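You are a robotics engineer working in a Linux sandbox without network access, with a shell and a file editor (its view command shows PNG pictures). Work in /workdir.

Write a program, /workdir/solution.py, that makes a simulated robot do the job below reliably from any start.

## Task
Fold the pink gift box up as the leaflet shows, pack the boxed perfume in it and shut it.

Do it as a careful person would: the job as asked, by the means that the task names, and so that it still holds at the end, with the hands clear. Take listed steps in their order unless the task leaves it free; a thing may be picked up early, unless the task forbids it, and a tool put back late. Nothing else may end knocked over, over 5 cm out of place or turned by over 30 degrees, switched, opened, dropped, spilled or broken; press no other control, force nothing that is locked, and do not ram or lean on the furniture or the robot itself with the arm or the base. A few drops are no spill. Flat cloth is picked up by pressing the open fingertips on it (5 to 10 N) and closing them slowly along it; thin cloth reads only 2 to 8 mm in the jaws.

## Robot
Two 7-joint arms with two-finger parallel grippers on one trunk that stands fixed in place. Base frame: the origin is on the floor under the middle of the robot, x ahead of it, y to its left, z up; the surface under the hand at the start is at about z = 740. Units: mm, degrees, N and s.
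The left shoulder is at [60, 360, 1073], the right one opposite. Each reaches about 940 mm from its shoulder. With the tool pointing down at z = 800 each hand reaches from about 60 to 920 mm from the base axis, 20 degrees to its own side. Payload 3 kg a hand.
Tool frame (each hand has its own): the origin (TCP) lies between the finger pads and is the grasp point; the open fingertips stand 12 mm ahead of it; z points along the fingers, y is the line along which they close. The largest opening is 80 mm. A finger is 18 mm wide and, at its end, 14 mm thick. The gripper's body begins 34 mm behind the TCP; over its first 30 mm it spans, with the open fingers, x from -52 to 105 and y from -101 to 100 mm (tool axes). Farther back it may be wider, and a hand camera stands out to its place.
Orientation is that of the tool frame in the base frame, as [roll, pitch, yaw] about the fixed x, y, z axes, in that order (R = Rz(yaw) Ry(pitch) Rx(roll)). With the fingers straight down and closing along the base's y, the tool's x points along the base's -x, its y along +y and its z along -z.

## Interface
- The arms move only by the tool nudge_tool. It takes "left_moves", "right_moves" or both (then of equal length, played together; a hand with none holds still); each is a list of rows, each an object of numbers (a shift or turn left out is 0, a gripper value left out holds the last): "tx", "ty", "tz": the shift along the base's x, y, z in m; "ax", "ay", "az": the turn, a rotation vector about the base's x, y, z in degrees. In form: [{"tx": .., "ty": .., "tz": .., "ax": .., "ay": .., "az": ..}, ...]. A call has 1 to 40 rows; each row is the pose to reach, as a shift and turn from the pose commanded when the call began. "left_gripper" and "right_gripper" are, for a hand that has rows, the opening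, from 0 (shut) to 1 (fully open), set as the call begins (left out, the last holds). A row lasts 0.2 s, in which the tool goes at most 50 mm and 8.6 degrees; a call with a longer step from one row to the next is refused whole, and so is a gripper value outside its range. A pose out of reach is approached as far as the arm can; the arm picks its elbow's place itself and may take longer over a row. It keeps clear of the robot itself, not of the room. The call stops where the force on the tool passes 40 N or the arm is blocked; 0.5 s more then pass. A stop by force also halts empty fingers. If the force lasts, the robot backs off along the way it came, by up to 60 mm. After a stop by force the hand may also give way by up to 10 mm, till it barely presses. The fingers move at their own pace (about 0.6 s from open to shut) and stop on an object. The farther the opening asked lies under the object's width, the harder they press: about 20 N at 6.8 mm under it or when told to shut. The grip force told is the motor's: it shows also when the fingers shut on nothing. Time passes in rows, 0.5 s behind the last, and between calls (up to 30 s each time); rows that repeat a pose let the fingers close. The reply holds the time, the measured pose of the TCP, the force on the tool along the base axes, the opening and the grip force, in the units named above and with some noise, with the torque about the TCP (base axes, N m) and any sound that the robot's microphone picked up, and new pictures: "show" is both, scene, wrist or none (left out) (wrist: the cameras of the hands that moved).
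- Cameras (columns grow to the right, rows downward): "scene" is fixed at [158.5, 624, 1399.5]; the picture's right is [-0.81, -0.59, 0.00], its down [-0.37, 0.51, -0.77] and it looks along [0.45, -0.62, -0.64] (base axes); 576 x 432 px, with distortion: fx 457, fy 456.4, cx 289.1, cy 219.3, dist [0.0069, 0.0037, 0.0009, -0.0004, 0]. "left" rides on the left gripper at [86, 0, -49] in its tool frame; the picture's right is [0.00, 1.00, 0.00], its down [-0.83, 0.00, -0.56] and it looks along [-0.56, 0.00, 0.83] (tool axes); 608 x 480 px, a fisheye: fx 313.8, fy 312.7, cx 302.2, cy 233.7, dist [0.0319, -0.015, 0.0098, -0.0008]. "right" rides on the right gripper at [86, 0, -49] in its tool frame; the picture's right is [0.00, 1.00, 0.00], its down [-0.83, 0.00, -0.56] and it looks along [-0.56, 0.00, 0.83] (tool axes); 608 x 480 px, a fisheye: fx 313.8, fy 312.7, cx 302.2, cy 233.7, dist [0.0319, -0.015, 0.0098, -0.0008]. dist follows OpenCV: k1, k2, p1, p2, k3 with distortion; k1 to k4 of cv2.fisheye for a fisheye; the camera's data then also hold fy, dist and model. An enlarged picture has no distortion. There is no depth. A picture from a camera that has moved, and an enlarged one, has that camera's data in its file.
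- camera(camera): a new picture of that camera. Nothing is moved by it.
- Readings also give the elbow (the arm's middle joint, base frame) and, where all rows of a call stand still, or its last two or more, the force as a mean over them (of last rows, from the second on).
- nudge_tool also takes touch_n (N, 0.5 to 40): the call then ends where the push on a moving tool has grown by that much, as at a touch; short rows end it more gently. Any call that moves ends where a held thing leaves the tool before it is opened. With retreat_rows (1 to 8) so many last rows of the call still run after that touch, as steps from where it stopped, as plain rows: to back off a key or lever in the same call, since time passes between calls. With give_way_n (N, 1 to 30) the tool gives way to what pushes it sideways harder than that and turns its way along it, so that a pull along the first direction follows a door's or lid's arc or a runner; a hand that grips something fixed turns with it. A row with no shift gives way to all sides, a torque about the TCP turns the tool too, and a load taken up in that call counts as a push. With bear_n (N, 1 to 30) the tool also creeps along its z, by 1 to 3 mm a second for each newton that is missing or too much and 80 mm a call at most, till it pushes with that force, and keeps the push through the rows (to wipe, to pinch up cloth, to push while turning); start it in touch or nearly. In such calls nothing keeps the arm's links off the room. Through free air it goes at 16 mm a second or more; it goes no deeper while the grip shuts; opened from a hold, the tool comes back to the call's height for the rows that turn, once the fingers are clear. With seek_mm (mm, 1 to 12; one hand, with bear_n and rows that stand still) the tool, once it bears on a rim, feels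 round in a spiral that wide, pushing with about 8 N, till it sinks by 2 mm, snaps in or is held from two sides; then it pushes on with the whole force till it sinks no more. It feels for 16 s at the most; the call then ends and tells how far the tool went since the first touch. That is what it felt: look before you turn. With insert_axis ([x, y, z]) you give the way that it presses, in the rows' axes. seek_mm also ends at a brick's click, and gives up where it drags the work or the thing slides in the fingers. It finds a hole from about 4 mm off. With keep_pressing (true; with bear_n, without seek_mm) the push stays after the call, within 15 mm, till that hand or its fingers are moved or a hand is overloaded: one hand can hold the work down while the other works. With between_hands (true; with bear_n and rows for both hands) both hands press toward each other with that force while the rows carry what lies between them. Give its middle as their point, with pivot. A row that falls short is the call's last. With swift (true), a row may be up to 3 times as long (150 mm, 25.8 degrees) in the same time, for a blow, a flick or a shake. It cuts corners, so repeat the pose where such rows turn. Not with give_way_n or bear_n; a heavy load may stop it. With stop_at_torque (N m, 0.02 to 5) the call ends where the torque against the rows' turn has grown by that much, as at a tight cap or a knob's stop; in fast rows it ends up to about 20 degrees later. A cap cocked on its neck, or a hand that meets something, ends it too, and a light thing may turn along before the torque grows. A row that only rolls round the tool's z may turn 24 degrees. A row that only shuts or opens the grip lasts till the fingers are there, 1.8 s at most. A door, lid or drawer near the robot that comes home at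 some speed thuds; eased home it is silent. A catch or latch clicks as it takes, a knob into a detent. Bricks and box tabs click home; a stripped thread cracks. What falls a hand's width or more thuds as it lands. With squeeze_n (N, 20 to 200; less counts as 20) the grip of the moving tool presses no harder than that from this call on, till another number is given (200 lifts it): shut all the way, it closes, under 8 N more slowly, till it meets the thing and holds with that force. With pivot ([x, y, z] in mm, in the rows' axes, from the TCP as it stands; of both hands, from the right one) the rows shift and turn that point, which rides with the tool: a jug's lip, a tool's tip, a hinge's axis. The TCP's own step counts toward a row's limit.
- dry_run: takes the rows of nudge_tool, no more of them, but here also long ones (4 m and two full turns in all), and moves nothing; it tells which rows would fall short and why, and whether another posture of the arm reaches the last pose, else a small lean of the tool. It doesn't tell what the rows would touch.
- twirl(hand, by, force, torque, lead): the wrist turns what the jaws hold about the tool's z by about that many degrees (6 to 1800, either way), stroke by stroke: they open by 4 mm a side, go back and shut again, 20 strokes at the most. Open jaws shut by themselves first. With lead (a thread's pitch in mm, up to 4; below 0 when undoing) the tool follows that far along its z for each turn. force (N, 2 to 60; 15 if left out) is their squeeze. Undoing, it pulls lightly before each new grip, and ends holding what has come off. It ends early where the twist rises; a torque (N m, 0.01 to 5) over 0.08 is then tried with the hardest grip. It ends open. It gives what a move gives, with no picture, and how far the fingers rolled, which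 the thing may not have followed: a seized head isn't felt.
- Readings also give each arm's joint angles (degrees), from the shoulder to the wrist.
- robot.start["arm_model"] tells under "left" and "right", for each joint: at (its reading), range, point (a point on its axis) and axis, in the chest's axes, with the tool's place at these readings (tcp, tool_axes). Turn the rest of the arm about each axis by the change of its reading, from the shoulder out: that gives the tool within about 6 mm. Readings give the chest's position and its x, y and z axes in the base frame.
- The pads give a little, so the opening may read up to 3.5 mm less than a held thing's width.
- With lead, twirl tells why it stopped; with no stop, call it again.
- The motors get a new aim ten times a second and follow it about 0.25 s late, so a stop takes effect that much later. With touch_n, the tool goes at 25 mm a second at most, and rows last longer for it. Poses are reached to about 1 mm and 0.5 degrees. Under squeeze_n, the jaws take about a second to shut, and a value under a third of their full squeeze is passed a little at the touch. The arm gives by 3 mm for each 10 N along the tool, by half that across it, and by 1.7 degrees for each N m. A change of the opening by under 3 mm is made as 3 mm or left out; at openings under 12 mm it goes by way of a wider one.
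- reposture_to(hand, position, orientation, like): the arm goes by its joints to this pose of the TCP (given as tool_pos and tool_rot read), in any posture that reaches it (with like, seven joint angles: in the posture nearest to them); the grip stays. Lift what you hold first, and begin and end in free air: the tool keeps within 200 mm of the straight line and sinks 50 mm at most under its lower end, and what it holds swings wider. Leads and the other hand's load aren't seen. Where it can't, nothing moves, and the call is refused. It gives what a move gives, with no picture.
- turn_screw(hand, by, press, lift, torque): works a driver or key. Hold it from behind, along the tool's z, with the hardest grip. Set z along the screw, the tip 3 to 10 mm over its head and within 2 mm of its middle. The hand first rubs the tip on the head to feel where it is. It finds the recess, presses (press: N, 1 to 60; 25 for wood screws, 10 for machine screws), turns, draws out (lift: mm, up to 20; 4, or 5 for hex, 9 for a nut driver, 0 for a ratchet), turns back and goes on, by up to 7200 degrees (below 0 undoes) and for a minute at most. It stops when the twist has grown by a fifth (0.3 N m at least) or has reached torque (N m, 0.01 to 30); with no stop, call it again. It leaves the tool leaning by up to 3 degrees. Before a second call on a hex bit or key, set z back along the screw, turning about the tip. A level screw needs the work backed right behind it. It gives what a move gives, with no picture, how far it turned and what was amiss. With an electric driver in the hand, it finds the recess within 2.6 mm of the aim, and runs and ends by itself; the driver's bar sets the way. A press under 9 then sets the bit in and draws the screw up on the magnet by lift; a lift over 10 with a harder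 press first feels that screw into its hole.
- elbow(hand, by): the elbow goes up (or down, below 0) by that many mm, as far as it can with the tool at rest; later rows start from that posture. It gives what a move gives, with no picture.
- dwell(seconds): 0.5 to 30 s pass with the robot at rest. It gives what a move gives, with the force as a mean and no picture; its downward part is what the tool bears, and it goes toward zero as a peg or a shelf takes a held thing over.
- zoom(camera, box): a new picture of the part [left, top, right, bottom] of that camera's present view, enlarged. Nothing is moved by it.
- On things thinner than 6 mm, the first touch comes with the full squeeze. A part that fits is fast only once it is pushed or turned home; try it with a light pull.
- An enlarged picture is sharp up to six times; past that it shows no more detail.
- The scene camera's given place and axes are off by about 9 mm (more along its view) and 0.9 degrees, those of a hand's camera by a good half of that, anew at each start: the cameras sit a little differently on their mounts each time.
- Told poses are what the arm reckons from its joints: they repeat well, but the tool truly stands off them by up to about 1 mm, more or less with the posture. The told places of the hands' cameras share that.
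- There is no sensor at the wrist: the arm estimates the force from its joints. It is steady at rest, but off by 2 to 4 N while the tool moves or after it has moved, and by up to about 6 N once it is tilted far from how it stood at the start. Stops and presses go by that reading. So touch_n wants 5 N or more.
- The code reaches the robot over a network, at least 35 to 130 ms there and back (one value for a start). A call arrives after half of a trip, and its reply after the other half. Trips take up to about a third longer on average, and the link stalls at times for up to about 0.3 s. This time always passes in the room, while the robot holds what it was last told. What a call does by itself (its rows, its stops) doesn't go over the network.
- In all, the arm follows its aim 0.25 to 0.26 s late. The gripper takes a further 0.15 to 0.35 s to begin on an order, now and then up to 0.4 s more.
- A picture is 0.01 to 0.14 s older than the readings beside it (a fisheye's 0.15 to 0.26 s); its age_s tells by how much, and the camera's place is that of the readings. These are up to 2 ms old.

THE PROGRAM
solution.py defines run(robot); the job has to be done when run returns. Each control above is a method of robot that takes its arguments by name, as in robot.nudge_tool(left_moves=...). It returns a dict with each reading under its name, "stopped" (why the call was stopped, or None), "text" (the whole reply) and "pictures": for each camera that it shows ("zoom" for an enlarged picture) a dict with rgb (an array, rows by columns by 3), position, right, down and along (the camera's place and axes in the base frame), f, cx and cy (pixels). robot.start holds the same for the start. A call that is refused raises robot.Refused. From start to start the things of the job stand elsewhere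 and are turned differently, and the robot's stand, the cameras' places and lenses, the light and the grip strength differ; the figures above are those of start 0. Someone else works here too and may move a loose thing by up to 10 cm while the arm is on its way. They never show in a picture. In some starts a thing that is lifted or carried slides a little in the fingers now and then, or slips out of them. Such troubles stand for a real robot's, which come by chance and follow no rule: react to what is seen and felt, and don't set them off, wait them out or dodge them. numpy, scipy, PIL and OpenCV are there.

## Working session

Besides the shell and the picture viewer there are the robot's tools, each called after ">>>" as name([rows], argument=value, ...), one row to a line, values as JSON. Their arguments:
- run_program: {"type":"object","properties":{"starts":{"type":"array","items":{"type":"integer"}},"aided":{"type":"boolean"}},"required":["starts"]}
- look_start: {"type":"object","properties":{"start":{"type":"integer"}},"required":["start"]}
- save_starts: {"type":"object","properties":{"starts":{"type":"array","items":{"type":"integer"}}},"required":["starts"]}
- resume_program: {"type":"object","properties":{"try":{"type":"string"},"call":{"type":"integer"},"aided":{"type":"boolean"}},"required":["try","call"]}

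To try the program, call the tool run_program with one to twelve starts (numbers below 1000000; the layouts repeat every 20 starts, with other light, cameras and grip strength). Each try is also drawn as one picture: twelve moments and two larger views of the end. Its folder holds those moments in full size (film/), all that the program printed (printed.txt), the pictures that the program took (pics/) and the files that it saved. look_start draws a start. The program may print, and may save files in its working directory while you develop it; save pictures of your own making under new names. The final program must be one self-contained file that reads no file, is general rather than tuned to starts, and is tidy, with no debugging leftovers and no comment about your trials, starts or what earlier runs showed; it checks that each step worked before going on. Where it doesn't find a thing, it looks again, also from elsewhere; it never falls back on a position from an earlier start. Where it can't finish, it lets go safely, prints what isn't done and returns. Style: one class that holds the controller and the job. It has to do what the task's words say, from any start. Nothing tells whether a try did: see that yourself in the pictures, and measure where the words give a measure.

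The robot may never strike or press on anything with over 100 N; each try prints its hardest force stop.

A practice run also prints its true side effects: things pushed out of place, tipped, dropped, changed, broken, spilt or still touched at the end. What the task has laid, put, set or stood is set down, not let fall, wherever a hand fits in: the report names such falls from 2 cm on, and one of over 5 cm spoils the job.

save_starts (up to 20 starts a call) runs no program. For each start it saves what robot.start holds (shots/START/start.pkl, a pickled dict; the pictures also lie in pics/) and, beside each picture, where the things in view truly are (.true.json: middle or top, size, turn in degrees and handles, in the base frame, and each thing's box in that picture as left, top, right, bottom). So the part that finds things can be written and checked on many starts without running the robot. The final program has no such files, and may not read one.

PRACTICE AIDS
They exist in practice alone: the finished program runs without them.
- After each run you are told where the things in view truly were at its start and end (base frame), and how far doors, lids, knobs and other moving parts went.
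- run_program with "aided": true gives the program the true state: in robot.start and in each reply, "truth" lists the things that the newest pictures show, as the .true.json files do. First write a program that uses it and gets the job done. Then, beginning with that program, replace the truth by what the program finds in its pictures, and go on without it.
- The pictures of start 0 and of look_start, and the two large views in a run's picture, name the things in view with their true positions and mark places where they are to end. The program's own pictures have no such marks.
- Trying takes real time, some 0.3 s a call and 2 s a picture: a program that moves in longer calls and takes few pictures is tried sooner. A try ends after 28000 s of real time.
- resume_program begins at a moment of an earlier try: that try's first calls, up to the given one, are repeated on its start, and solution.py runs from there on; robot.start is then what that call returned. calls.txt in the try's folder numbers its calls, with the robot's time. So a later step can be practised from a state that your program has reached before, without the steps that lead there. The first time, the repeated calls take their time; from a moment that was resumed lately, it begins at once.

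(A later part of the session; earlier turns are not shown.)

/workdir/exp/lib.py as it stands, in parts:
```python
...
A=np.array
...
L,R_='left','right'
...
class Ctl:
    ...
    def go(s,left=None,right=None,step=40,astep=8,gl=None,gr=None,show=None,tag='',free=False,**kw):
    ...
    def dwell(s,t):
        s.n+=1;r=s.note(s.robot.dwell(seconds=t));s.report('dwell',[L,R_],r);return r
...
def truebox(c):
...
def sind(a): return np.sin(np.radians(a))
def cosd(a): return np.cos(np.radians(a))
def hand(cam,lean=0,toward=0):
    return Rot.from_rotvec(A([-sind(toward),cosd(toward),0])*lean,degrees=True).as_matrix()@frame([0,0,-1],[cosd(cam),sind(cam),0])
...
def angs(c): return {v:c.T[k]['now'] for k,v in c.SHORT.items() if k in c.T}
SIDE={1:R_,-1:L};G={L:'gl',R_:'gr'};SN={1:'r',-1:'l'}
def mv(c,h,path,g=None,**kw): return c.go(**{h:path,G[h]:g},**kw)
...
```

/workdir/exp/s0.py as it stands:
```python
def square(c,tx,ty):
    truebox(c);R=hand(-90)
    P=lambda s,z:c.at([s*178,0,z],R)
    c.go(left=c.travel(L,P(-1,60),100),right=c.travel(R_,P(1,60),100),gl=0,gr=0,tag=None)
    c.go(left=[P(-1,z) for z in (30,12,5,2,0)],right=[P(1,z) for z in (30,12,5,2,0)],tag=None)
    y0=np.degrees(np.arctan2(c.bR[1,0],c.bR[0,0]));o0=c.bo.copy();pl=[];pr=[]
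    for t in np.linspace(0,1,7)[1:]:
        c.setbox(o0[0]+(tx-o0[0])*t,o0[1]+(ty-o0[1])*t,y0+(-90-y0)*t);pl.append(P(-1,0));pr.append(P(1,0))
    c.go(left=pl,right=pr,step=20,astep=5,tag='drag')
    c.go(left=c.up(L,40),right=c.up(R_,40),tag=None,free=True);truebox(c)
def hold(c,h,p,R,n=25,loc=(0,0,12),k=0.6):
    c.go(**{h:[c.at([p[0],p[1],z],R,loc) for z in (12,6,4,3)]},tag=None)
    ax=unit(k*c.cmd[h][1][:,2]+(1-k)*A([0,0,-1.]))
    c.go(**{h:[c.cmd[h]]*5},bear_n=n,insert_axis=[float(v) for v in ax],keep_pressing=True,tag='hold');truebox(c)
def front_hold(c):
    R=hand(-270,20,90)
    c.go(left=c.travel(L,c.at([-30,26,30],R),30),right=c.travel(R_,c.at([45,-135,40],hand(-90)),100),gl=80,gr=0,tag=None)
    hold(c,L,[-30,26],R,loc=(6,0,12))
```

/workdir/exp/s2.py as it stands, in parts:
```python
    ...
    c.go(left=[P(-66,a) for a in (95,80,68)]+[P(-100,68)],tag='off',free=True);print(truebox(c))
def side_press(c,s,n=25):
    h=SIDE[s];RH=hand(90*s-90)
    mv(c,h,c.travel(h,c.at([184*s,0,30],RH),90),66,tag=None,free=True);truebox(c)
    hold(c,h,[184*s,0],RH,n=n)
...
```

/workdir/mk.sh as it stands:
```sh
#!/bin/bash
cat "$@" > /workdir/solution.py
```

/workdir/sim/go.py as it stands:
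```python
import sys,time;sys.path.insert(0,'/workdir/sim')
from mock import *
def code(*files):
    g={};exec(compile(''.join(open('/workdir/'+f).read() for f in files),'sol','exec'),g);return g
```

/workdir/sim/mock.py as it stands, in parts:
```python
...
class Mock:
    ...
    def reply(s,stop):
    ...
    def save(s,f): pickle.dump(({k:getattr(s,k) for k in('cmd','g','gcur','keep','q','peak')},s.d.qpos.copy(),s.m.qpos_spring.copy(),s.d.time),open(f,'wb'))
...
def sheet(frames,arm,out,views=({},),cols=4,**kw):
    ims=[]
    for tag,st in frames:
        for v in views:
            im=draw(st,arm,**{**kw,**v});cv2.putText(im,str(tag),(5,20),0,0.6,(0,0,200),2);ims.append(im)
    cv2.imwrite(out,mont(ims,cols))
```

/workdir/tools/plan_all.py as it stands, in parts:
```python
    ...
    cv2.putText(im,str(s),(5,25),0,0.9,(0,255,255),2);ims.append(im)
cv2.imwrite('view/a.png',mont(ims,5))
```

>>> resume_program(try="021_start0", call=36, aided=true)

```text
start 0: the program ran to its end; ended at 97 s after 6 calls; force stops 0; side effects: gift box right inner is still touched; picture: runs/022_start0/film.png
truly, at the start (base frame, mm): pink gift box middle [532.0, 153.0, 741.0], turned -80.0 degrees; boxed perfume middle [581.0, -165.0, 756.0], turned 160.0 degrees; pink gift box inside top [536.0, 154.0, 743.0], turned -80.0 degrees; pink gift box left wall top middle [505.0, 301.0, 741.0], turned to 0.0 degrees (shut 90.0, open 0.0); pink gift box left outer wall middle [511.0, 269.0, 741.0], turned to -0.0 degrees (shut 90.0, open 0.0); pink gift box left front ear middle [432.0, 245.0, 741.0], turned to -0.0 degrees (shut 90.0, open 0.0); pink gift box left inner wall middle [499.0, 332.0, 741.0], turned to 0.0 degrees (shut 90.0, open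 0.0); pink gift box left back ear middle [593.0, 275.0, 741.0], turned to 0.0 degrees (shut 90.0, open 0.0); pink gift box front wall middle [451.0, 138.0, 741.0], turned to 0.0 degrees (shut 90.0, open 0.0); pink gift box back wall middle [614.0, 168.0, 741.0], turned to -0.0 degrees (shut 90.0, open 0.0); pink gift box left lid wing middle [677.0, 280.0, 741.0], turned to 0.0 degrees (shut 90.0, open 0.0); pink gift box lid middle [694.0, 183.0, 741.0], turned to -0.0 degrees (shut 90.0, open 0.0); pink gift box right front ear middle [472.0, 32.0, 741.0], turned to -0.0 degrees (shut 90.0, open 0.0); pink gift box right outer wall middle [553.0, 38.0, 741.0], turned to -0.0 degrees (shut 90.0, open 0.0); pink gift box right back ear middle [632.0, 61.0, 741.0], turned to 0.0 degrees (shut 90.0, open 0.0); pink gift box right wall top middle [559.0, 6.0, 741.0], turned to 0.0 degrees (shut 90.0, open 0.0)
truly, at the end (base frame, mm): pink gift box middle [523.0, 156.0, 742.0], turned -87.0 degrees; boxed perfume middle [581.0, -165.0, 756.0], turned 160.0 degrees; pink gift box inside top [527.0, 156.0, 743.0], turned -87.0 degrees; pink gift box right inner wall middle [532.0, -26.0, 741.0], turned to 0.4 degrees (shut 90.0, open 0.0); pink gift box right wall top middle [530.0, 6.0, 741.0], turned to 0.1 degrees (shut 90.0, open 0.0); pink gift box tuck flap middle [600.0, 160.0, 928.0], turned to -3.7 degrees (shut 90.0, open 0.0); pink gift box right outer wall middle [529.0, 38.0, 742.0], turned to -0.6 degrees (shut 90.0, open 0.0); pink gift box right back ear middle [588.0, 50.0, 769.0], turned to -4.7 degrees (shut 90.0, open 0.0); pink gift box right front ear middle [468.0, 44.0, 769.0], turned to -7.9 degrees (shut 90.0, open 0.0); pink gift box lid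 middle [590.0, 159.0, 851.0], turned to 1.1 degrees (shut 90.0, open 0.0); pink gift box left lid wing middle [585.0, 257.0, 852.0], turned to 0.0 degrees (shut 90.0, open 0.0); pink gift box right lid wing middle [595.0, 61.0, 852.0], turned to 0.0 degrees (shut 90.0, open 0.0); pink gift box back wall middle [580.0, 159.0, 771.0], turned to 82.4 degrees (shut 90.0, open 0.0); pink gift box front wall middle [466.0, 153.0, 770.0], turned to 84.4 degrees (shut 90.0, open 0.0); pink gift box left back ear middle [576.0, 267.0, 769.0], turned to -4.7 degrees (shut 90.0, open 0.0); pink gift box left outer wall middle [517.0, 273.0, 742.0], turned to 0.2 degrees (shut 90.0, open 0.0)
truly, parts that move: pink gift box left wall top turns from 90 (shut) to 0 (open) degrees: 0 at the start, -0.2 to 0 on the way, 0 at the end; pink gift box left outer wall turns from 90 (shut) to 0 (open) degrees: -0 at the start, -0 to 0.8 on the way, 0.2 at the end; pink gift box left front ear turns from 90 (shut) to 0 (open) degrees: -0 at the start, -7.9 to -0 on the way, -7.9 at the end; pink gift box left inner wall turns from 90 (shut) to 0 (open) degrees: 0 at the start, 0 to 0.1 on the way, -0 at the end; pink gift box left back ear turns from 90 (shut) to 0 (open) degrees: 0 at the start, -18.2 to 0 on the way, -4.7 at the end; pink gift box front wall turns from 90 (shut) to 0 (open) degrees: 0 at the start, 0 to 84.5 on the way, 84.4 at the end; pink gift box back wall turns from 90 (shut) to 0 (open) degrees: -0 at the start, -0 to 144.5 on the way, 82.4 at the end; pink gift box left lid wing turns from 90 (shut) to 0 (open) degrees: 0 at the start, 0 to 0 on the way, 0 at the end
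[1] behind t=81 L p=-11,236,137 e=-0.5,0.1,0.1 F=1,1,1 o=0 | F=84 B=41 lfe=-8 rfe=-8 lo=1 | 523,155,742 -87 0
[2] push t=84 L p=-10,18,196 e=-0.0,0.2,-1.0 F=1,-1,-0 o=0 | F=84 B=101 LID=7 lfe=-8 rfe=-8 lo=1 | 523,155,742 -87 0
[3] down t=87 L p=-10,37,42 e=-0.2,0.7,-0.7 F=-0,-1,3 o=0 | F=84 B=133 LID=1 lfe=-8 rfe=-8 | 523,155,741 -87 0
[4] over t=88 L p=-10,33,38 e=-0.1,5.3,4.9 F=-3,4,14 o=0 | F=84 B=140 LID=1 lfe=-8 rfe=-8 lbe=-5 rbe=-5 | 523,155,741 -87 0
[5] dwell t=94 L p=-10,30,36 e=-0.2,2.8,2.4 F=-2,2,9 o=0 R p=183,1,15 e=-0.3,0.3,-0.1 F=6,-10,29 o=66 | F=84 B=144 LID=1 lfe=-8 rfe=-8 lbe=-18 rbe=-18 | 523,155,741 -87 0
[6] off t=96 L p=-9,122,204 e=0.5,-0.3,-1.1 F=1,-4,-1 o=0 | F=84 B=82 LID=1 lfe=-8 rfe=-8 lbe=-5 rbe=-5 ro=-1 | 523,156,742 -87 0
[522.8 155.6 -87.2]
```

```bash
cd /workdir && cat > exp/s3.py <<'EOF'
def ear_pt(c,s,wall,a,r,z):
    """outer face of the ear, r from its crease, at height z"""
    sg=1 if wall=='B' else -1;w=angs(c)[wall];y0=sg*(54+(z-1.5)/np.tan(np.radians(w)))
    return A([s*(85+r*cosd(a)+1.5*sind(a)),y0-sg*(r*sind(a)-1.5*cosd(a)),z])
def back_ear(c,s,top=148):
    h=SIDE[s];g=50;z=28
    def P(a,r=40,gap=0):
        t=np.clip(a,0,90);az=90*s-90-s*t;R=hand(az,np.interp(t,[0,90],[25,16]),az)
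        return c.at(ear_pt(c,s,'B',a,r,z)+gap*A([s*sind(t),cosd(t),0]),R,(-8.7*np.clip((a-80)/20,0,1),-s*g/2,12))
    p=P(-8,85,8)
    mv(c,h,c.travel(h,(p[0]+A([0,0,30]),p[1]),250)+[p,P(-8,42,8)],g,tag='in',free=True)
    mv(c,h,[P(a,np.interp(a,[0,90,110],[42,40,38])) for a in np.linspace(-5,top,18)],tag='ear');c.dwell(5)
    mv(c,h,[P(a,38) for a in np.linspace(top,80,6)]+[P(78,38,4)],tag=None)
    mv(c,h,(c.cmd[h][0]+c.bR@A([0,-20,45]),c.cmd[h][1]),tag='out',free=True)
def front_ear(c,s,top=148):
    h=SIDE[s];R=hand(-90);z=32
    def P(a,r=36,gap=0,dz=0):
        return c.at(ear_pt(c,s,'F',a,r,z)+gap*A([s*sind(a),-cosd(a),0])+A([0,0,dz]),R,(8.7*np.clip((a-90)/15,-1,1),-s*13.5*np.clip(a/15,0,1)*1,12))
    mv(c,h,[P(-8,36,10,45),P(-8,36,10,45),P(-8,36,10)],0,tag='in',free=True)
    mv(c,h,[P(a) for a in np.linspace(-5,top,14)],tag='ear');c.dwell(5)
    mv(c,h,[P(a) for a in np.linspace(top,80,6)]+[P(78,36,4),P(78,36,4,45)],tag='out',free=True)
def ears(c,s):
    back_ear(c,s);front_ear(c,s);truebox(c)
EOF
cat > exp/e15.py <<'EOF'
def run(robot):
    c=Ctl(robot);truebox(c)
    ears(c,-1)
    side_press(c,-1);c.go(right=c.up(R_,40),tag=None,free=True)
    ears(c,1)
EOF
cat > /tmp/t.py <<'EOF'
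import sys;sys.path.insert(0,'/workdir/sim')
from go import *
m=Mock(0,pose=(523,156,-87),ang={'front wall':84,'back wall':82,'left front ear':-8,'right front ear':-8},mu_finger=0.6)
g=code('exp/lib.py','exp/s0.py','exp/s1.py','exp/s2.py','exp/s3.py','exp/e15.py');c=g['Ctl'](m);g['truebox'](c)
print(g['hand'](-90).round(2))
g['side_press'](c,1);m.start=m.reply(None);g['run'](m);m.save('/tmp/st3.pkl')
sheet(m.frames[5:],m.arm,'view/a.png',cols=6,az=-90,el=50,dist=900,at=(0,0,60),size=(320,280),f=700,arms=False)
EOF
time python /tmp/t.py
```

```text
[[ 0. -1.  0.]
 [-1. -0.  0.]
 [ 0.  0. -1.]]
[3] hold t=7 R p=184,0,15 e=0.0,0.0,0.0 F=0,0,25 o=66 | F=83 B=80 lfe=-8 rfe=-8 | 523,156,742 -87 0
[1] in t=12 L p=-131,49,39 e=-0.0,0.0,-0.0 F=0,0,0 o=50 | F=83 B=80 lfe=-8 rfe=-8 | 523,156,742 -87 0
[2] ear t=18 L p=-29,25,38 e=-0.8,-0.2,0.4 F=-3,-1,2 o=50 | F=83 B=82 lfe=-8 rfe=-8 lbe=149 | 522,155,742 -87 0
[3] dwell t=23 L p=-29,25,37 e=-0.5,-0.2,0.3 F=-2,-1,1 o=50 R p=185,-0,15 e=0.6,-0.1,-0.0 F=2,-0,25 o=66 | F=84 B=82 lfe=-8 rfe=-8 lbe=149 | 522,155,742 -87 0
[5] out t=26 L p=-75,-7,84 e=0.0,0.0,-0.0 F=0,0,0 o=50 | F=84 B=80 lfe=-8 rfe=-8 lbe=89 | 522,155,741 -87 0
[6] in t=28 L p=-119,-83,44 e=0.0,-0.0,0.0 F=0,0,0 o=0 | F=84 B=80 lfe=-8 rfe=-8 lbe=89 | 522,155,742 -87 0
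[7] ear t=31 L p=-43,-29,45 e=-0.8,-0.6,0.7 F=-3,-2,2 o=-0 | F=114 B=81 lfe=-8 rfe=-8 lbe=89 rt=-1 | 541,149,741 -92 0
[8] dwell t=36 L p=-42,-29,45 e=-0.7,-0.6,0.6 F=-2,-2,2 o=-0 R p=185,0,15 e=1.4,0.2,0.0 F=5,1,25 o=66 | F=113 B=81 lfe=-8 rfe=-8 lbe=89 | 542,150,742 -93 0
[9] out t=38 L p=-84,-14,89 e=0.2,-0.5,-0.2 F=1,-2,-1 o=0 | F=104 B=82 lfe=-6 rfe=-8 lbe=89 ro=2 rt=3 ri=4 | 551,150,763 -96 9
[12] hold t=46 L p=-184,0,15 e=0.0,0.0,0.0 F=0,0,25 o=66 | F=85 B=81 lfe=-8 rfe=-8 lbe=89 | 550,152,742 -95 0
[14] in t=51 R p=131,48,39 e=0.0,0.0,0.0 F=0,0,0 o=50 | F=85 B=82 lfe=-8 rfe=-8 lbe=89 | 550,152,742 -95 0
[15] ear t=57 R p=29,24,38 e=0.8,-0.2,0.4 F=3,-1,2 o=50 | F=84 B=83 lfe=-8 rfe=-8 lbe=89 rbe=148 | 549,152,742 -96 0
[16] dwell t=62 L p=-185,-0,15 e=-0.6,-0.1,-0.0 F=-2,-0,25 o=66 R p=29,25,37 e=0.5,-0.2,0.3 F=2,-1,1 o=50 | F=84 B=83 lfe=-8 rfe=-8 lbe=89 rbe=148 | 550,152,742 -96 0
[18] out t=65 R p=75,-7,84 e=-0.0,0.0,-0.0 F=0,0,0 o=50 | F=84 B=80 lfe=-8 rfe=-8 lbe=89 rbe=88 | 550,152,742 -96 0
[19] in t=67 R p=119,-82,44 e=-0.0,-0.0,0.0 F=0,0,0 o=-0 | F=84 B=80 lfe=-8 rfe=-8 lbe=89 rbe=88 | 550,152,742 -96 0
[20] ear t=69 R p=83,-23,47 e=0.0,0.0,0.0 F=2,-2,4 o=-0 STOP stopped in row 10 (left hand): the force on the tool passed its limit at 40 N | F=122 B=81 lfe=-8 rfe=-6 lbe=88 rbe=88 | 565,159,741 -91 0
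[21] dwell t=74 L p=-185,0,15 e=-1.5,0.2,0.0 F=-5,1,26 o=66 R p=83,-23,46 e=0.1,-0.2,-0.3 F=2,-2,3 o=-0 | F=122 B=81 lfe=-8 rfe=-7 lbe=88 rbe=88 lt=-1 | 565,157,741 -91 0
    !! {'touch left pilot / left lid wing': ''}
[22] out t=77 R p=84,-7,88 e=-0.6,0.5,-1.0 F=0,0,0 o=-0 | F=85 B=86 LID=1 lfe=-8 rfe=-8 lbe=88 rbe=88 | 613,161,742 -81 0
real	0m34.713s
user	0m34.647s
sys	0m0.110s
```

```bash
cd /workdir && sed -i 's/-s\*13.5\*np.clip(a\/15,0,1)\*1,12/s*13.5*np.clip(a\/5+1,0,1),12/' exp/s3.py && python - <<'EOF'
import re
s=open('/workdir/exp/s3.py').read()
s=s.replace("def P(a,r=36,gap=0,dz=0):","def P(a,r=None,gap=0,dz=0):\n        r=np.interp(a,[0,40],[28,36])")
s=s.replace("s*13.5*np.clip(a/5+1,0,1)","s*13.5")
open('/workdir/exp/s3.py','w').write(s)
EOF
time python /tmp/t.py
```

```text
[[ 0. -1.  0.]
 [-1. -0.  0.]
 [ 0.  0. -1.]]
[3] hold t=7 R p=184,0,15 e=0.0,0.0,0.0 F=0,0,25 o=66 | F=83 B=80 lfe=-8 rfe=-8 | 523,156,742 -87 0
[1] in t=12 L p=-131,49,39 e=-0.0,0.0,-0.0 F=0,0,0 o=50 | F=83 B=80 lfe=-8 rfe=-8 | 523,156,742 -87 0
[2] ear t=18 L p=-29,25,38 e=-0.8,-0.2,0.4 F=-3,-1,2 o=50 | F=83 B=82 lfe=-8 rfe=-8 lbe=149 | 522,155,742 -87 0
[3] dwell t=23 L p=-29,25,37 e=-0.5,-0.2,0.3 F=-2,-1,1 o=50 R p=185,-0,15 e=0.6,-0.1,-0.0 F=2,-0,25 o=66 | F=84 B=82 lfe=-8 rfe=-8 lbe=149 | 522,155,742 -87 0
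[5] out t=26 L p=-75,-7,84 e=0.0,0.0,-0.0 F=0,0,0 o=50 | F=84 B=80 lfe=-8 rfe=-8 lbe=89 | 522,155,741 -87 0
[6] in t=28 L p=-125,-81,44 e=0.0,-0.0,0.0 F=0,0,0 o=0 | F=84 B=80 lfe=-8 rfe=-8 lbe=89 | 522,155,742 -87 0
[7] ear t=31 L p=-85,-25,46 e=0.0,0.0,0.0 F=-11,-2,2 o=-2 STOP stopped in row 14 (right hand): the force on the tool passed its limit at 40 N | F=122 B=81 lfe=1 rfe=-8 lbe=89 rt=-1 ri=1 | 537,147,742 -91 0
[8] dwell t=36 L p=-87,-25,46 e=-1.7,0.4,0.3 F=-17,-1,3 o=-3 R p=187,0,15 e=3.0,0.2,-0.0 F=11,1,27 o=66 | F=120 B=82 rfe=-8 lbe=89 rt=-1 ri=1 | 538,149,742 -91 0
    !! {'touch right lid wing / right body': ''}
[9] out t=38 L p=-108,-8,88 e=3.1,0.6,-0.5 F=0,0,0 o=0 | F=85 B=85 lfe=-3 rfe=-8 lbe=88 rw=1 | 578,133,741 -101 0
    !! {'touch right lid wing / right body': ''}
    !! {'touch right lid wing / right body': ''}
    !! {'touch right lid wing / right body': ''}
[12] hold t=46 L p=-184,0,15 e=0.0,0.0,0.0 F=-0,0,25 o=66 | F=85 B=85 lfe=-3 rfe=-8 lbe=88 | 578,133,742 -101 0
    !! {'touch right lid wing / right body': ''}
[14] in t=50 R p=131,47,39 e=-0.1,-0.0,-0.0 F=0,0,0 o=50 | F=84 B=81 lfe=-3 rfe=-8 lbe=88 | 578,133,742 -101 0
[15] ear t=56 R p=29,25,38 e=0.8,-0.2,0.4 F=3,-1,2 o=50 | F=84 B=82 lfe=-3 rfe=-8 lbe=88 rbe=149 | 577,133,742 -101 0
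[16] dwell t=61 L p=-185,-0,15 e=-0.6,-0.1,-0.0 F=-2,-0,25 o=66 R p=29,25,37 e=0.5,-0.2,0.3 F=2,-1,1 o=50 | F=84 B=82 lfe=-3 rfe=-8 lbe=88 rbe=149 | 577,133,742 -101 0
[18] out t=65 R p=75,-7,84 e=-0.0,0.0,-0.0 F=0,0,0 o=50 | F=84 B=81 lfe=-3 rfe=-8 lbe=88 rbe=89 | 577,133,742 -101 0
[19] in t=66 R p=125,-81,44 e=-0.0,-0.0,0.0 F=0,0,0 o=-0 | F=84 B=81 lfe=-3 rfe=-8 lbe=88 rbe=89 | 577,133,742 -101 0
[20] ear t=70 R p=82,-29,46 e=0.0,0.0,0.0 F=11,-2,2 o=-2 STOP stopped in row 14 (right hand): the force on the tool passed its limit at 40 N | F=121 B=81 lfe=-3 lbe=88 rbe=88 lt=-1 li=1 | 591,143,742 -98 0
[21] dwell t=75 L p=-187,0,15 e=-2.9,0.2,0.0 F=-10,1,22 o=66 R p=84,-28,46 e=1.3,0.3,0.3 F=16,-1,3 o=-3 | F=120 B=81 lfe=-2 rfe=-1 lbe=88 rbe=88 lt=-1 li=1 | 591,141,742 -98 0
    !! {'touch left pilot / left lid wing': ''}
[22] out t=77 R p=108,-9,88 e=-3.2,0.6,-0.5 F=0,0,0 o=-0 | F=85 B=81 lfe=-3 rfe=-3 lbe=88 rbe=88 | 642,142,741 -91 0
real	0m29.127s
user	0m29.259s
sys	0m0.048s
```

```bash
cd /workdir && python - <<'EOF'
s=open('/workdir/exp/s3.py').read()
s=s.replace("h=SIDE[s];R=hand(-90);z=32","h=SIDE[s];R=hand(-90,14,-90);z=25")
s=s.replace("r=np.interp(a,[0,40],[28,36])","r=np.interp(a,[60,110],[41,37])")
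open('/workdir/exp/s3.py','w').write(s)
EOF
time python /tmp/t.py; ./mk.sh exp/lib.py exp/s0.py exp/s1.py exp/s2.py exp/s3.py exp/e15.py
```

```text
[[ 0. -1.  0.]
 [-1. -0.  0.]
 [ 0.  0. -1.]]
[3] hold t=7 R p=184,0,15 e=0.0,0.0,0.0 F=0,0,25 o=66 | F=83 B=80 lfe=-8 rfe=-8 | 523,156,742 -87 0
[1] in t=12 L p=-131,49,39 e=-0.0,0.0,-0.0 F=0,0,0 o=50 | F=83 B=80 lfe=-8 rfe=-8 | 523,156,742 -87 0
[2] ear t=18 L p=-29,25,38 e=-0.8,-0.2,0.4 F=-3,-1,2 o=50 | F=83 B=82 lfe=-8 rfe=-8 lbe=149 | 522,155,742 -87 0
[3] dwell t=23 L p=-29,25,37 e=-0.5,-0.2,0.3 F=-2,-1,1 o=50 R p=185,-0,15 e=0.6,-0.1,-0.0 F=2,-0,25 o=66 | F=84 B=82 lfe=-8 rfe=-8 lbe=149 | 522,155,742 -87 0
[5] out t=26 L p=-75,-7,84 e=0.0,0.0,-0.0 F=0,0,0 o=50 | F=84 B=80 lfe=-8 rfe=-8 lbe=89 | 522,155,741 -87 0
[6] in t=28 L p=-138,-85,35 e=0.0,-0.0,0.0 F=0,0,0 o=0 | F=84 B=80 lfe=-8 rfe=-8 lbe=89 | 522,155,742 -87 0
[7] ear t=31 L p=-99,-18,42 e=0.0,0.0,0.0 F=-9,-1,2 o=-2 STOP stopped in row 11 (right hand): the force on the tool passed its limit at 40 N | F=92 B=82 lfe=89 rfe=-8 lbe=88 ro=2 | 532,147,747 -89 3
[8] dwell t=36 L p=-101,-18,42 e=-1.2,-0.0,0.3 F=-14,-1,3 o=-2 R p=187,0,15 e=3.2,0.4,-0.0 F=11,2,22 o=66 | F=92 B=82 lfe=89 rfe=-8 lbe=88 ro=2 rt=1 | 532,148,747 -89 3
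    !! {'touch right lid wing / right body': ''}
[9] out t=38 L p=-109,-25,79 e=2.8,0.3,-0.7 F=0,0,0 o=-0 | F=85 B=83 lfe=50 rfe=-8 lbe=88 | 539,117,741 -86 0
    !! {'touch right lid wing / right body': ''}
    !! {'touch right lid wing / right body': ''}
    !! {'touch right lid wing / right body': ''}
[12] hold t=45 L p=-184,-0,15 e=0.0,0.0,0.0 F=-0,-0,25 o=66 | F=85 B=83 lfe=50 rfe=-8 lbe=88 | 539,117,742 -86 0
[14] in t=49 R p=131,48,39 e=0.0,0.0,0.0 F=0,0,0 o=50 | F=84 B=81 lfe=50 rfe=-8 lbe=88 | 539,117,742 -86 0
[15] ear t=55 R p=29,25,38 e=0.8,-0.2,0.4 F=3,-1,2 o=50 | F=84 B=82 lfe=50 rfe=-8 lbe=88 rbe=148 | 539,117,742 -86 0
[16] dwell t=60 L p=-185,-0,15 e=-0.6,-0.1,-0.0 F=-2,-0,25 o=66 R p=29,25,37 e=0.5,-0.2,0.3 F=2,-1,1 o=50 | F=84 B=82 lfe=50 rfe=-8 lbe=88 rbe=149 | 539,117,742 -86 0
[18] out t=64 R p=75,-7,84 e=-0.0,0.0,-0.0 F=0,0,0 o=50 | F=84 B=81 lfe=50 rfe=-8 lbe=88 rbe=89 | 539,117,742 -86 0
[19] in t=65 R p=138,-85,35 e=-0.0,-0.0,0.0 F=0,0,0 o=-0 | F=84 B=81 lfe=50 rfe=-8 lbe=88 rbe=89 | 539,117,742 -86 0
[20] ear t=69 R p=68,-30,39 e=0.5,0.3,0.1 F=2,1,0 o=-0 | F=68 B=81 lfe=49 rfe=143 lbe=88 rbe=88 | 540,119,742 -86 0
[21] dwell t=74 L p=-185,0,15 e=-0.8,0.1,-0.0 F=-3,0,25 o=66 R p=68,-30,39 e=0.3,0.3,0.0 F=1,1,0 o=-0 | F=70 B=81 lfe=49 rfe=143 lbe=88 rbe=88 | 539,118,742 -86 0
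[22] out t=76 R p=112,-35,80 e=0.0,-0.0,-0.0 F=0,0,0 o=-0 | F=83 B=81 lfe=49 rfe=85 lbe=88 rbe=88 | 538,117,742 -86 0
real	0m31.858s
user	0m31.690s
sys	0m0.092s
```

```bash
cd /workdir && python - <<'EOF'
s=open('/workdir/exp/s3.py').read()
s=s.replace("""    mv(c,h,[P(a) for a in np.linspace(-5,top,14)],tag='ear');c.dwell(5)""","""    if s<0:
        for aa in ((-5,5,15),(25,35,45),(55,65,75)): mv(c,h,[P(a) for a in aa],tag=f'ear{aa[-1]}')
    mv(c,h,[P(a) for a in np.linspace(-5,top,14) if a>75 or s>0],tag='ear');c.dwell(5)""")
open('/workdir/exp/s3.py','w').write(s)
EOF
./mk.sh exp/lib.py exp/s0.py exp/s1.py exp/s2.py exp/s3.py exp/e15.py; tail -1 runs/022_start0/calls.txt
```

```text
42 96.5 s nudge_tool
```

>>> resume_program(try="022_start0", call=42, aided=true)

```text
start 0: the program ran to its end; ended at 173 s after 25 calls; force stops 1, the hardest at 48 N; side effects: gift box left inner is still touched; picture: runs/023_start0/film.png
truly, at the start (base frame, mm): pink gift box middle [532.0, 153.0, 741.0], turned -80.0 degrees; boxed perfume middle [581.0, -165.0, 756.0], turned 160.0 degrees; pink gift box inside top [536.0, 154.0, 743.0], turned -80.0 degrees; pink gift box left wall top middle [505.0, 301.0, 741.0], turned to 0.0 degrees (shut 90.0, open 0.0); pink gift box left outer wall middle [511.0, 269.0, 741.0], turned to -0.0 degrees (shut 90.0, open 0.0); pink gift box left front ear middle [432.0, 245.0, 741.0], turned to -0.0 degrees (shut 90.0, open 0.0); pink gift box left inner wall middle [499.0, 332.0, 741.0], turned to 0.0 degrees (shut 90.0, open 0.0); pink gift box left back ear middle [593.0, 275.0, 741.0], turned to 0.0 degrees (shut 90.0, open 0.0); pink gift box front wall middle [451.0, 138.0, 741.0], turned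 to 0.0 degrees (shut 90.0, open 0.0); pink gift box back wall middle [614.0, 168.0, 741.0], turned to -0.0 degrees (shut 90.0, open 0.0); pink gift box left lid wing middle [677.0, 280.0, 741.0], turned to 0.0 degrees (shut 90.0, open 0.0); pink gift box lid middle [694.0, 183.0, 741.0], turned to -0.0 degrees (shut 90.0, open 0.0); pink gift box right front ear middle [472.0, 32.0, 741.0], turned to -0.0 degrees (shut 90.0, open 0.0); pink gift box right outer wall middle [553.0, 38.0, 741.0], turned to -0.0 degrees (shut 90.0, open 0.0); pink gift box right back ear middle [632.0, 61.0, 741.0], turned to 0.0 degrees (shut 90.0, open 0.0); pink gift box right wall top middle [559.0, 6.0, 741.0], turned to 0.0 degrees (shut 90.0, open 0.0)
truly, at the end (base frame, mm): pink gift box middle [543.0, 112.0, 742.0], turned -87.0 degrees; boxed perfume middle [581.0, -165.0, 756.0], turned 160.0 degrees; pink gift box inside top [547.0, 112.0, 743.0], turned -87.0 degrees; pink gift box left inner wall middle [532.0, 293.0, 741.0], turned to 0.2 degrees (shut 90.0, open 0.0); pink gift box left wall top middle [533.0, 262.0, 741.0], turned to -0.2 degrees (shut 90.0, open 0.0); pink gift box right front ear middle [508.0, 24.0, 775.0], turned to 87.1 degrees (shut 90.0, open 0.0); pink gift box left outer wall middle [535.0, 229.0, 742.0], turned to -0.0 degrees (shut 90.0, open 0.0); pink gift box right outer wall middle [550.0, -5.0, 742.0], turned to 0.0 degrees (shut 90.0, open 0.0); pink gift box right back ear middle [586.0, 29.0, 774.0], turned to 87.8 degrees (shut 90.0, open 0.0); pink gift box right wall top middle [552.0, -37.0, 742.0], turned to 0.0 degrees (shut 90.0, open 0.0); pink gift box left front ear middle [490.0, 211.0, 773.0], turned to 44.5 degrees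 (shut 90.0, open 0.0); pink gift box left back ear middle [576.0, 201.0, 774.0], turned to 84.7 degrees (shut 90.0, open 0.0); pink gift box right inner wall middle [554.0, -69.0, 742.0], turned to 1.0 degrees (shut 90.0, open 0.0); pink gift box right lid wing middle [631.0, 19.0, 849.0], turned to -0.0 degrees (shut 90.0, open 0.0); pink gift box front wall middle [480.0, 108.0, 769.0], turned to 72.0 degrees (shut 90.0, open 0.0); pink gift box left lid wing middle [619.0, 215.0, 849.0], turned to -0.0 degrees (shut 90.0, open 0.0)
truly, parts that move: pink gift box left wall top turns from 90 (shut) to 0 (open) degrees: 0 at the start, -0.2 to 0.7 on the way, -0.2 at the end; pink gift box left outer wall turns from 90 (shut) to 0 (open) degrees: -0 at the start, -0 to 0.7 on the way, -0 at the end; pink gift box left front ear turns from 90 (shut) to 0 (open) degrees: -0 at the start, -7.9 to 85.6 on the way, 44.5 at the end; pink gift box left inner wall turns from 90 (shut) to 0 (open) degrees: 0 at the start, 0 to 0.7 on the way, 0.2 at the end; pink gift box left back ear turns from 90 (shut) to 0 (open) degrees: 0 at the start, -18.2 to 146.3 on the way, 84.7 at the end; pink gift box front wall turns from 90 (shut) to 0 (open) degrees: 0 at the start, 0 to 92.5 on the way, 72 at the end; pink gift box back wall turns from 90 (shut) to 0 (open) degrees: -0 at the start, -0 to 144.5 on the way, 74.8 at the end; pink gift box left lid wing turns from 90 (shut) to 0 (open) degrees: 0 at the start, 0 to 0 on the way, -0 at the end
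 lfe=-8 rfe=-8 lbe=146 rbe=-5 lo=1 lt=1 | 523,156,741 -87 0
[5] out t=118 L p=-75,-5,84 e=-0.5,-0.7,-0.5 F=-0,2,0 o=50 | F=84 B=74 LID=1 lfe=-8 rfe=-8 lbe=85 rbe=-5 lo=1 lt=1 | 523,156,742 -87 0
[6] in t=120 L p=-137,-84,35 e=0.7,0.3,0.6 F=0,1,0 o=0 | F=84 lfe=-8 rfe=-8 lbe=85 rbe=-5 lo=1 lt=1 li=1 | 523,156,742 -87 0
[7] ear15 t=121 L p=-139,-58,34 e=-0.4,0.2,-0.4 F=-1,2,1 o=0 | F=85 lfe=14 rfe=-8 lbe=85 rbe=-5 lo=1 lt=1 li=1 | 523,156,742 -87 0
[8] ear45 t=122 L p=-129,-39,35 e=-0.3,0.2,0.1 F=-1,0,1 o=0 | F=91 lfe=42 rfe=-8 lbe=85 rbe=-5 lo=1 lt=1 li=1 | 523,156,742 -87 0
[9] ear75 t=123 L p=-112,-27,35 e=-1.7,0.4,0.3 F=-5,2,1 o=0 | F=92 B=74 lfe=86 rfe=-8 lbe=85 rbe=-5 lt=1 li=1 | 524,156,742 -87 0
[10] ear t=125 L p=-93,-13,45 e=0.0,0.0,0.0 F=0,2,2 o=10 STOP stopped in row 6 (left hand): the force on the tool passed its limit at 48 N (the readings are from after the  | F=86 lfe=64 rfe=-8 lbe=85 rbe=-5 lt=1 rt=-1 li=1 ri=1 | 539,125,742 -89 0
[11] dwell t=130 L p=-96,-12,44 e=-2.5,0.2,-1.0 F=0,2,2 o=0 R p=192,5,15 e=8.3,4.8,0.6 F=0,0,-0 o=66 | F=85 lfe=52 rfe=-8 lbe=85 rbe=-5 lt=1 rt=-1 li=1 ri=1 | 541,123,742 -89 0
[12] out t=133 L p=-115,-29,80 e=-2.4,-0.7,-0.5 F=0,2,0 o=0 | F=85 lfe=45 rfe=-8 lbe=85 rbe=-5 lt=1 li=1 ri=1 | 542,112,742 -87 0
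[15] hold t=140 L p=-184,0,15 e=0.0,0.0,0.0 F=-2,-7,24 o=66 | F=85 lfe=45 rfe=-8 lbe=85 rbe=-5 ri=1 | 542,112,742 -87 0
  OFF right [ 5.6 -7.7 -0.3] 1 
[17] in t=145 R p=132,52,39 e=0.7,0.0,0.5 F=-1,-0,-1 o=50 | B=74 LID=1 lfe=45 rfe=-8 lbe=85 rbe=-5 ri=1 | 542,112,742 -87 0
[18] ear t=152 R p=28,28,37 e=-0.5,-0.7,0.2 F=1,-1,1 o=50 | F=85 B=75 LID=1 lfe=45 rfe=-8 lbe=85 rbe=150 | 542,112,742 -87 0
[19] dwell t=157 L p=-184,0,15 e=0.0,0.0,0.0 F=-2,-7,24 o=66 R p=28,28,37 e=-0.8,-0.3,-0.2 F=0,-1,1 o=50 | F=85 B=75 LID=1 lfe=45 rfe=-8 lbe=85 rbe=150 | 542,112,742 -87 0
[21] out t=160 R p=75,-4,84 e=0.1,-0.4,-0.4 F=-0,-1,0 o=50 | F=85 B=75 LID=1 lfe=45 rfe=-8 lbe=85 rbe=88 | 542,112,742 -87 0
[22] in t=162 R p=137,-85,35 e=-0.5,-0.0,0.4 F=-0,-0,-1 o=0 | F=85 lfe=45 rfe=-8 lbe=85 rbe=88 ri=1 | 542,112,742 -87 0
[23] ear t=166 R p=68,-29,39 e=-0.2,0.5,-0.1 F=1,0,-2 o=0 | F=76 B=75 lfe=44 rfe=150 lbe=85 rbe=88 ri=1 | 543,112,742 -86 0
[24] dwell t=171 L p=-184,1,15 e=-0.4,0.5,0.0 F=-3,-5,25 o=66 R p=68,-29,38 e=-0.1,0.6,-0.2 F=0,0,-1 o=0 | F=75 B=75 lfe=44 rfe=149 lbe=85 rbe=88 ri=1 | 543,112,742 -86 0
[25] out t=173 R p=112,-32,80 e=0.2,0.1,-0.5 F=-1,-0,-1 o=0 | F=72 lfe=44 rfe=87 lbe=85 rbe=88 ri=1 | 543,112,742 -87 0
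```

```bash
cd /workdir && head -8 runs/023_start0/printed.txt | cut -c1-220; sed -n 43,70p runs/023_start0/calls.txt | tr '\n' ';'
```

```text
[1] in t=103 L p=-132,48,40 e=-0.6,0.6,0.6 F=-2,-0,1 o=50 | B=81 lfe=-8 rfe=-8 lbe=-5 rbe=-5 lo=1 lt=1 li=1 | 523,156,742 -87 0
[2] ear t=109 L p=-29,25,38 e=-0.2,-0.2,0.4 F=1,1,1 o=50 | F=84 B=76 LID=1 lfe=-8 rfe=-8 lbe=146 rbe=-5 lo=1 lt=1 | 523,156,741 -87 0
[3] dwell t=114 L p=-29,25,38 e=-0.4,-0.1,0.5 F=1,1,1 o=50 R p=184,0,15 e=-0.1,0.1,0.0 F=5,-8,28 o=66 | F=84 B=76 LID=1 lfe=-8 rfe=-8 lbe=146 rbe=-5 lo=1 lt=1 | 523,156,741 -87 0
[5] out t=118 L p=-75,-5,84 e=-0.5,-0.7,-0.5 F=-0,2,0 o=50 | F=84 B=74 LID=1 lfe=-8 rfe=-8 lbe=85 rbe=-5 lo=1 lt=1 | 523,156,742 -87 0
[6] in t=120 L p=-137,-84,35 e=0.7,0.3,0.6 F=0,1,0 o=0 | F=84 lfe=-8 rfe=-8 lbe=85 rbe=-5 lo=1 lt=1 li=1 | 523,156,742 -87 0
[7] ear15 t=121 L p=-139,-58,34 e=-0.4,0.2,-0.4 F=-1,2,1 o=0 | F=85 lfe=14 rfe=-8 lbe=85 rbe=-5 lo=1 lt=1 li=1 | 523,156,742 -87 0
[8] ear45 t=122 L p=-129,-39,35 e=-0.3,0.2,0.1 F=-1,0,1 o=0 | F=91 lfe=42 rfe=-8 lbe=85 rbe=-5 lo=1 lt=1 li=1 | 523,156,742 -87 0
[9] ear75 t=123 L p=-112,-27,35 e=-1.7,0.4,0.3 F=-5,2,1 o=0 | F=92 B=74 lfe=86 rfe=-8 lbe=85 rbe=-5 lt=1 li=1 | 524,156,742 -87 0
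43 102.7 s nudge_tool;44 108.6 s nudge_tool;45 114.2 s dwell;46 116.5 s nudge_tool;47 117.6 s nudge_tool;48 119.5 s nudge_tool;49 120.8 s nudge_tool;50 122.0 s nudge_tool;51 123.1 s nudge_tool;52 124.8 s nudge_tool;53 130.4 s dwell;54 132.7 s nudge_tool;55 136.6 s nudge_tool;56 138.2 s nudge_tool;57 139.7 s nudge_tool;58 141.2 s nudge_tool;59 145.2 s nudge_tool;60 151.6 s nudge_tool;61 157.1 s dwell;62 159.4 s nudge_tool;63 160.4 s nudge_tool;64 162.1 s nudge_tool;65 165.5 s nudge_tool;66 171.0 s dwell;67 173.4 s nudge_tool;
```

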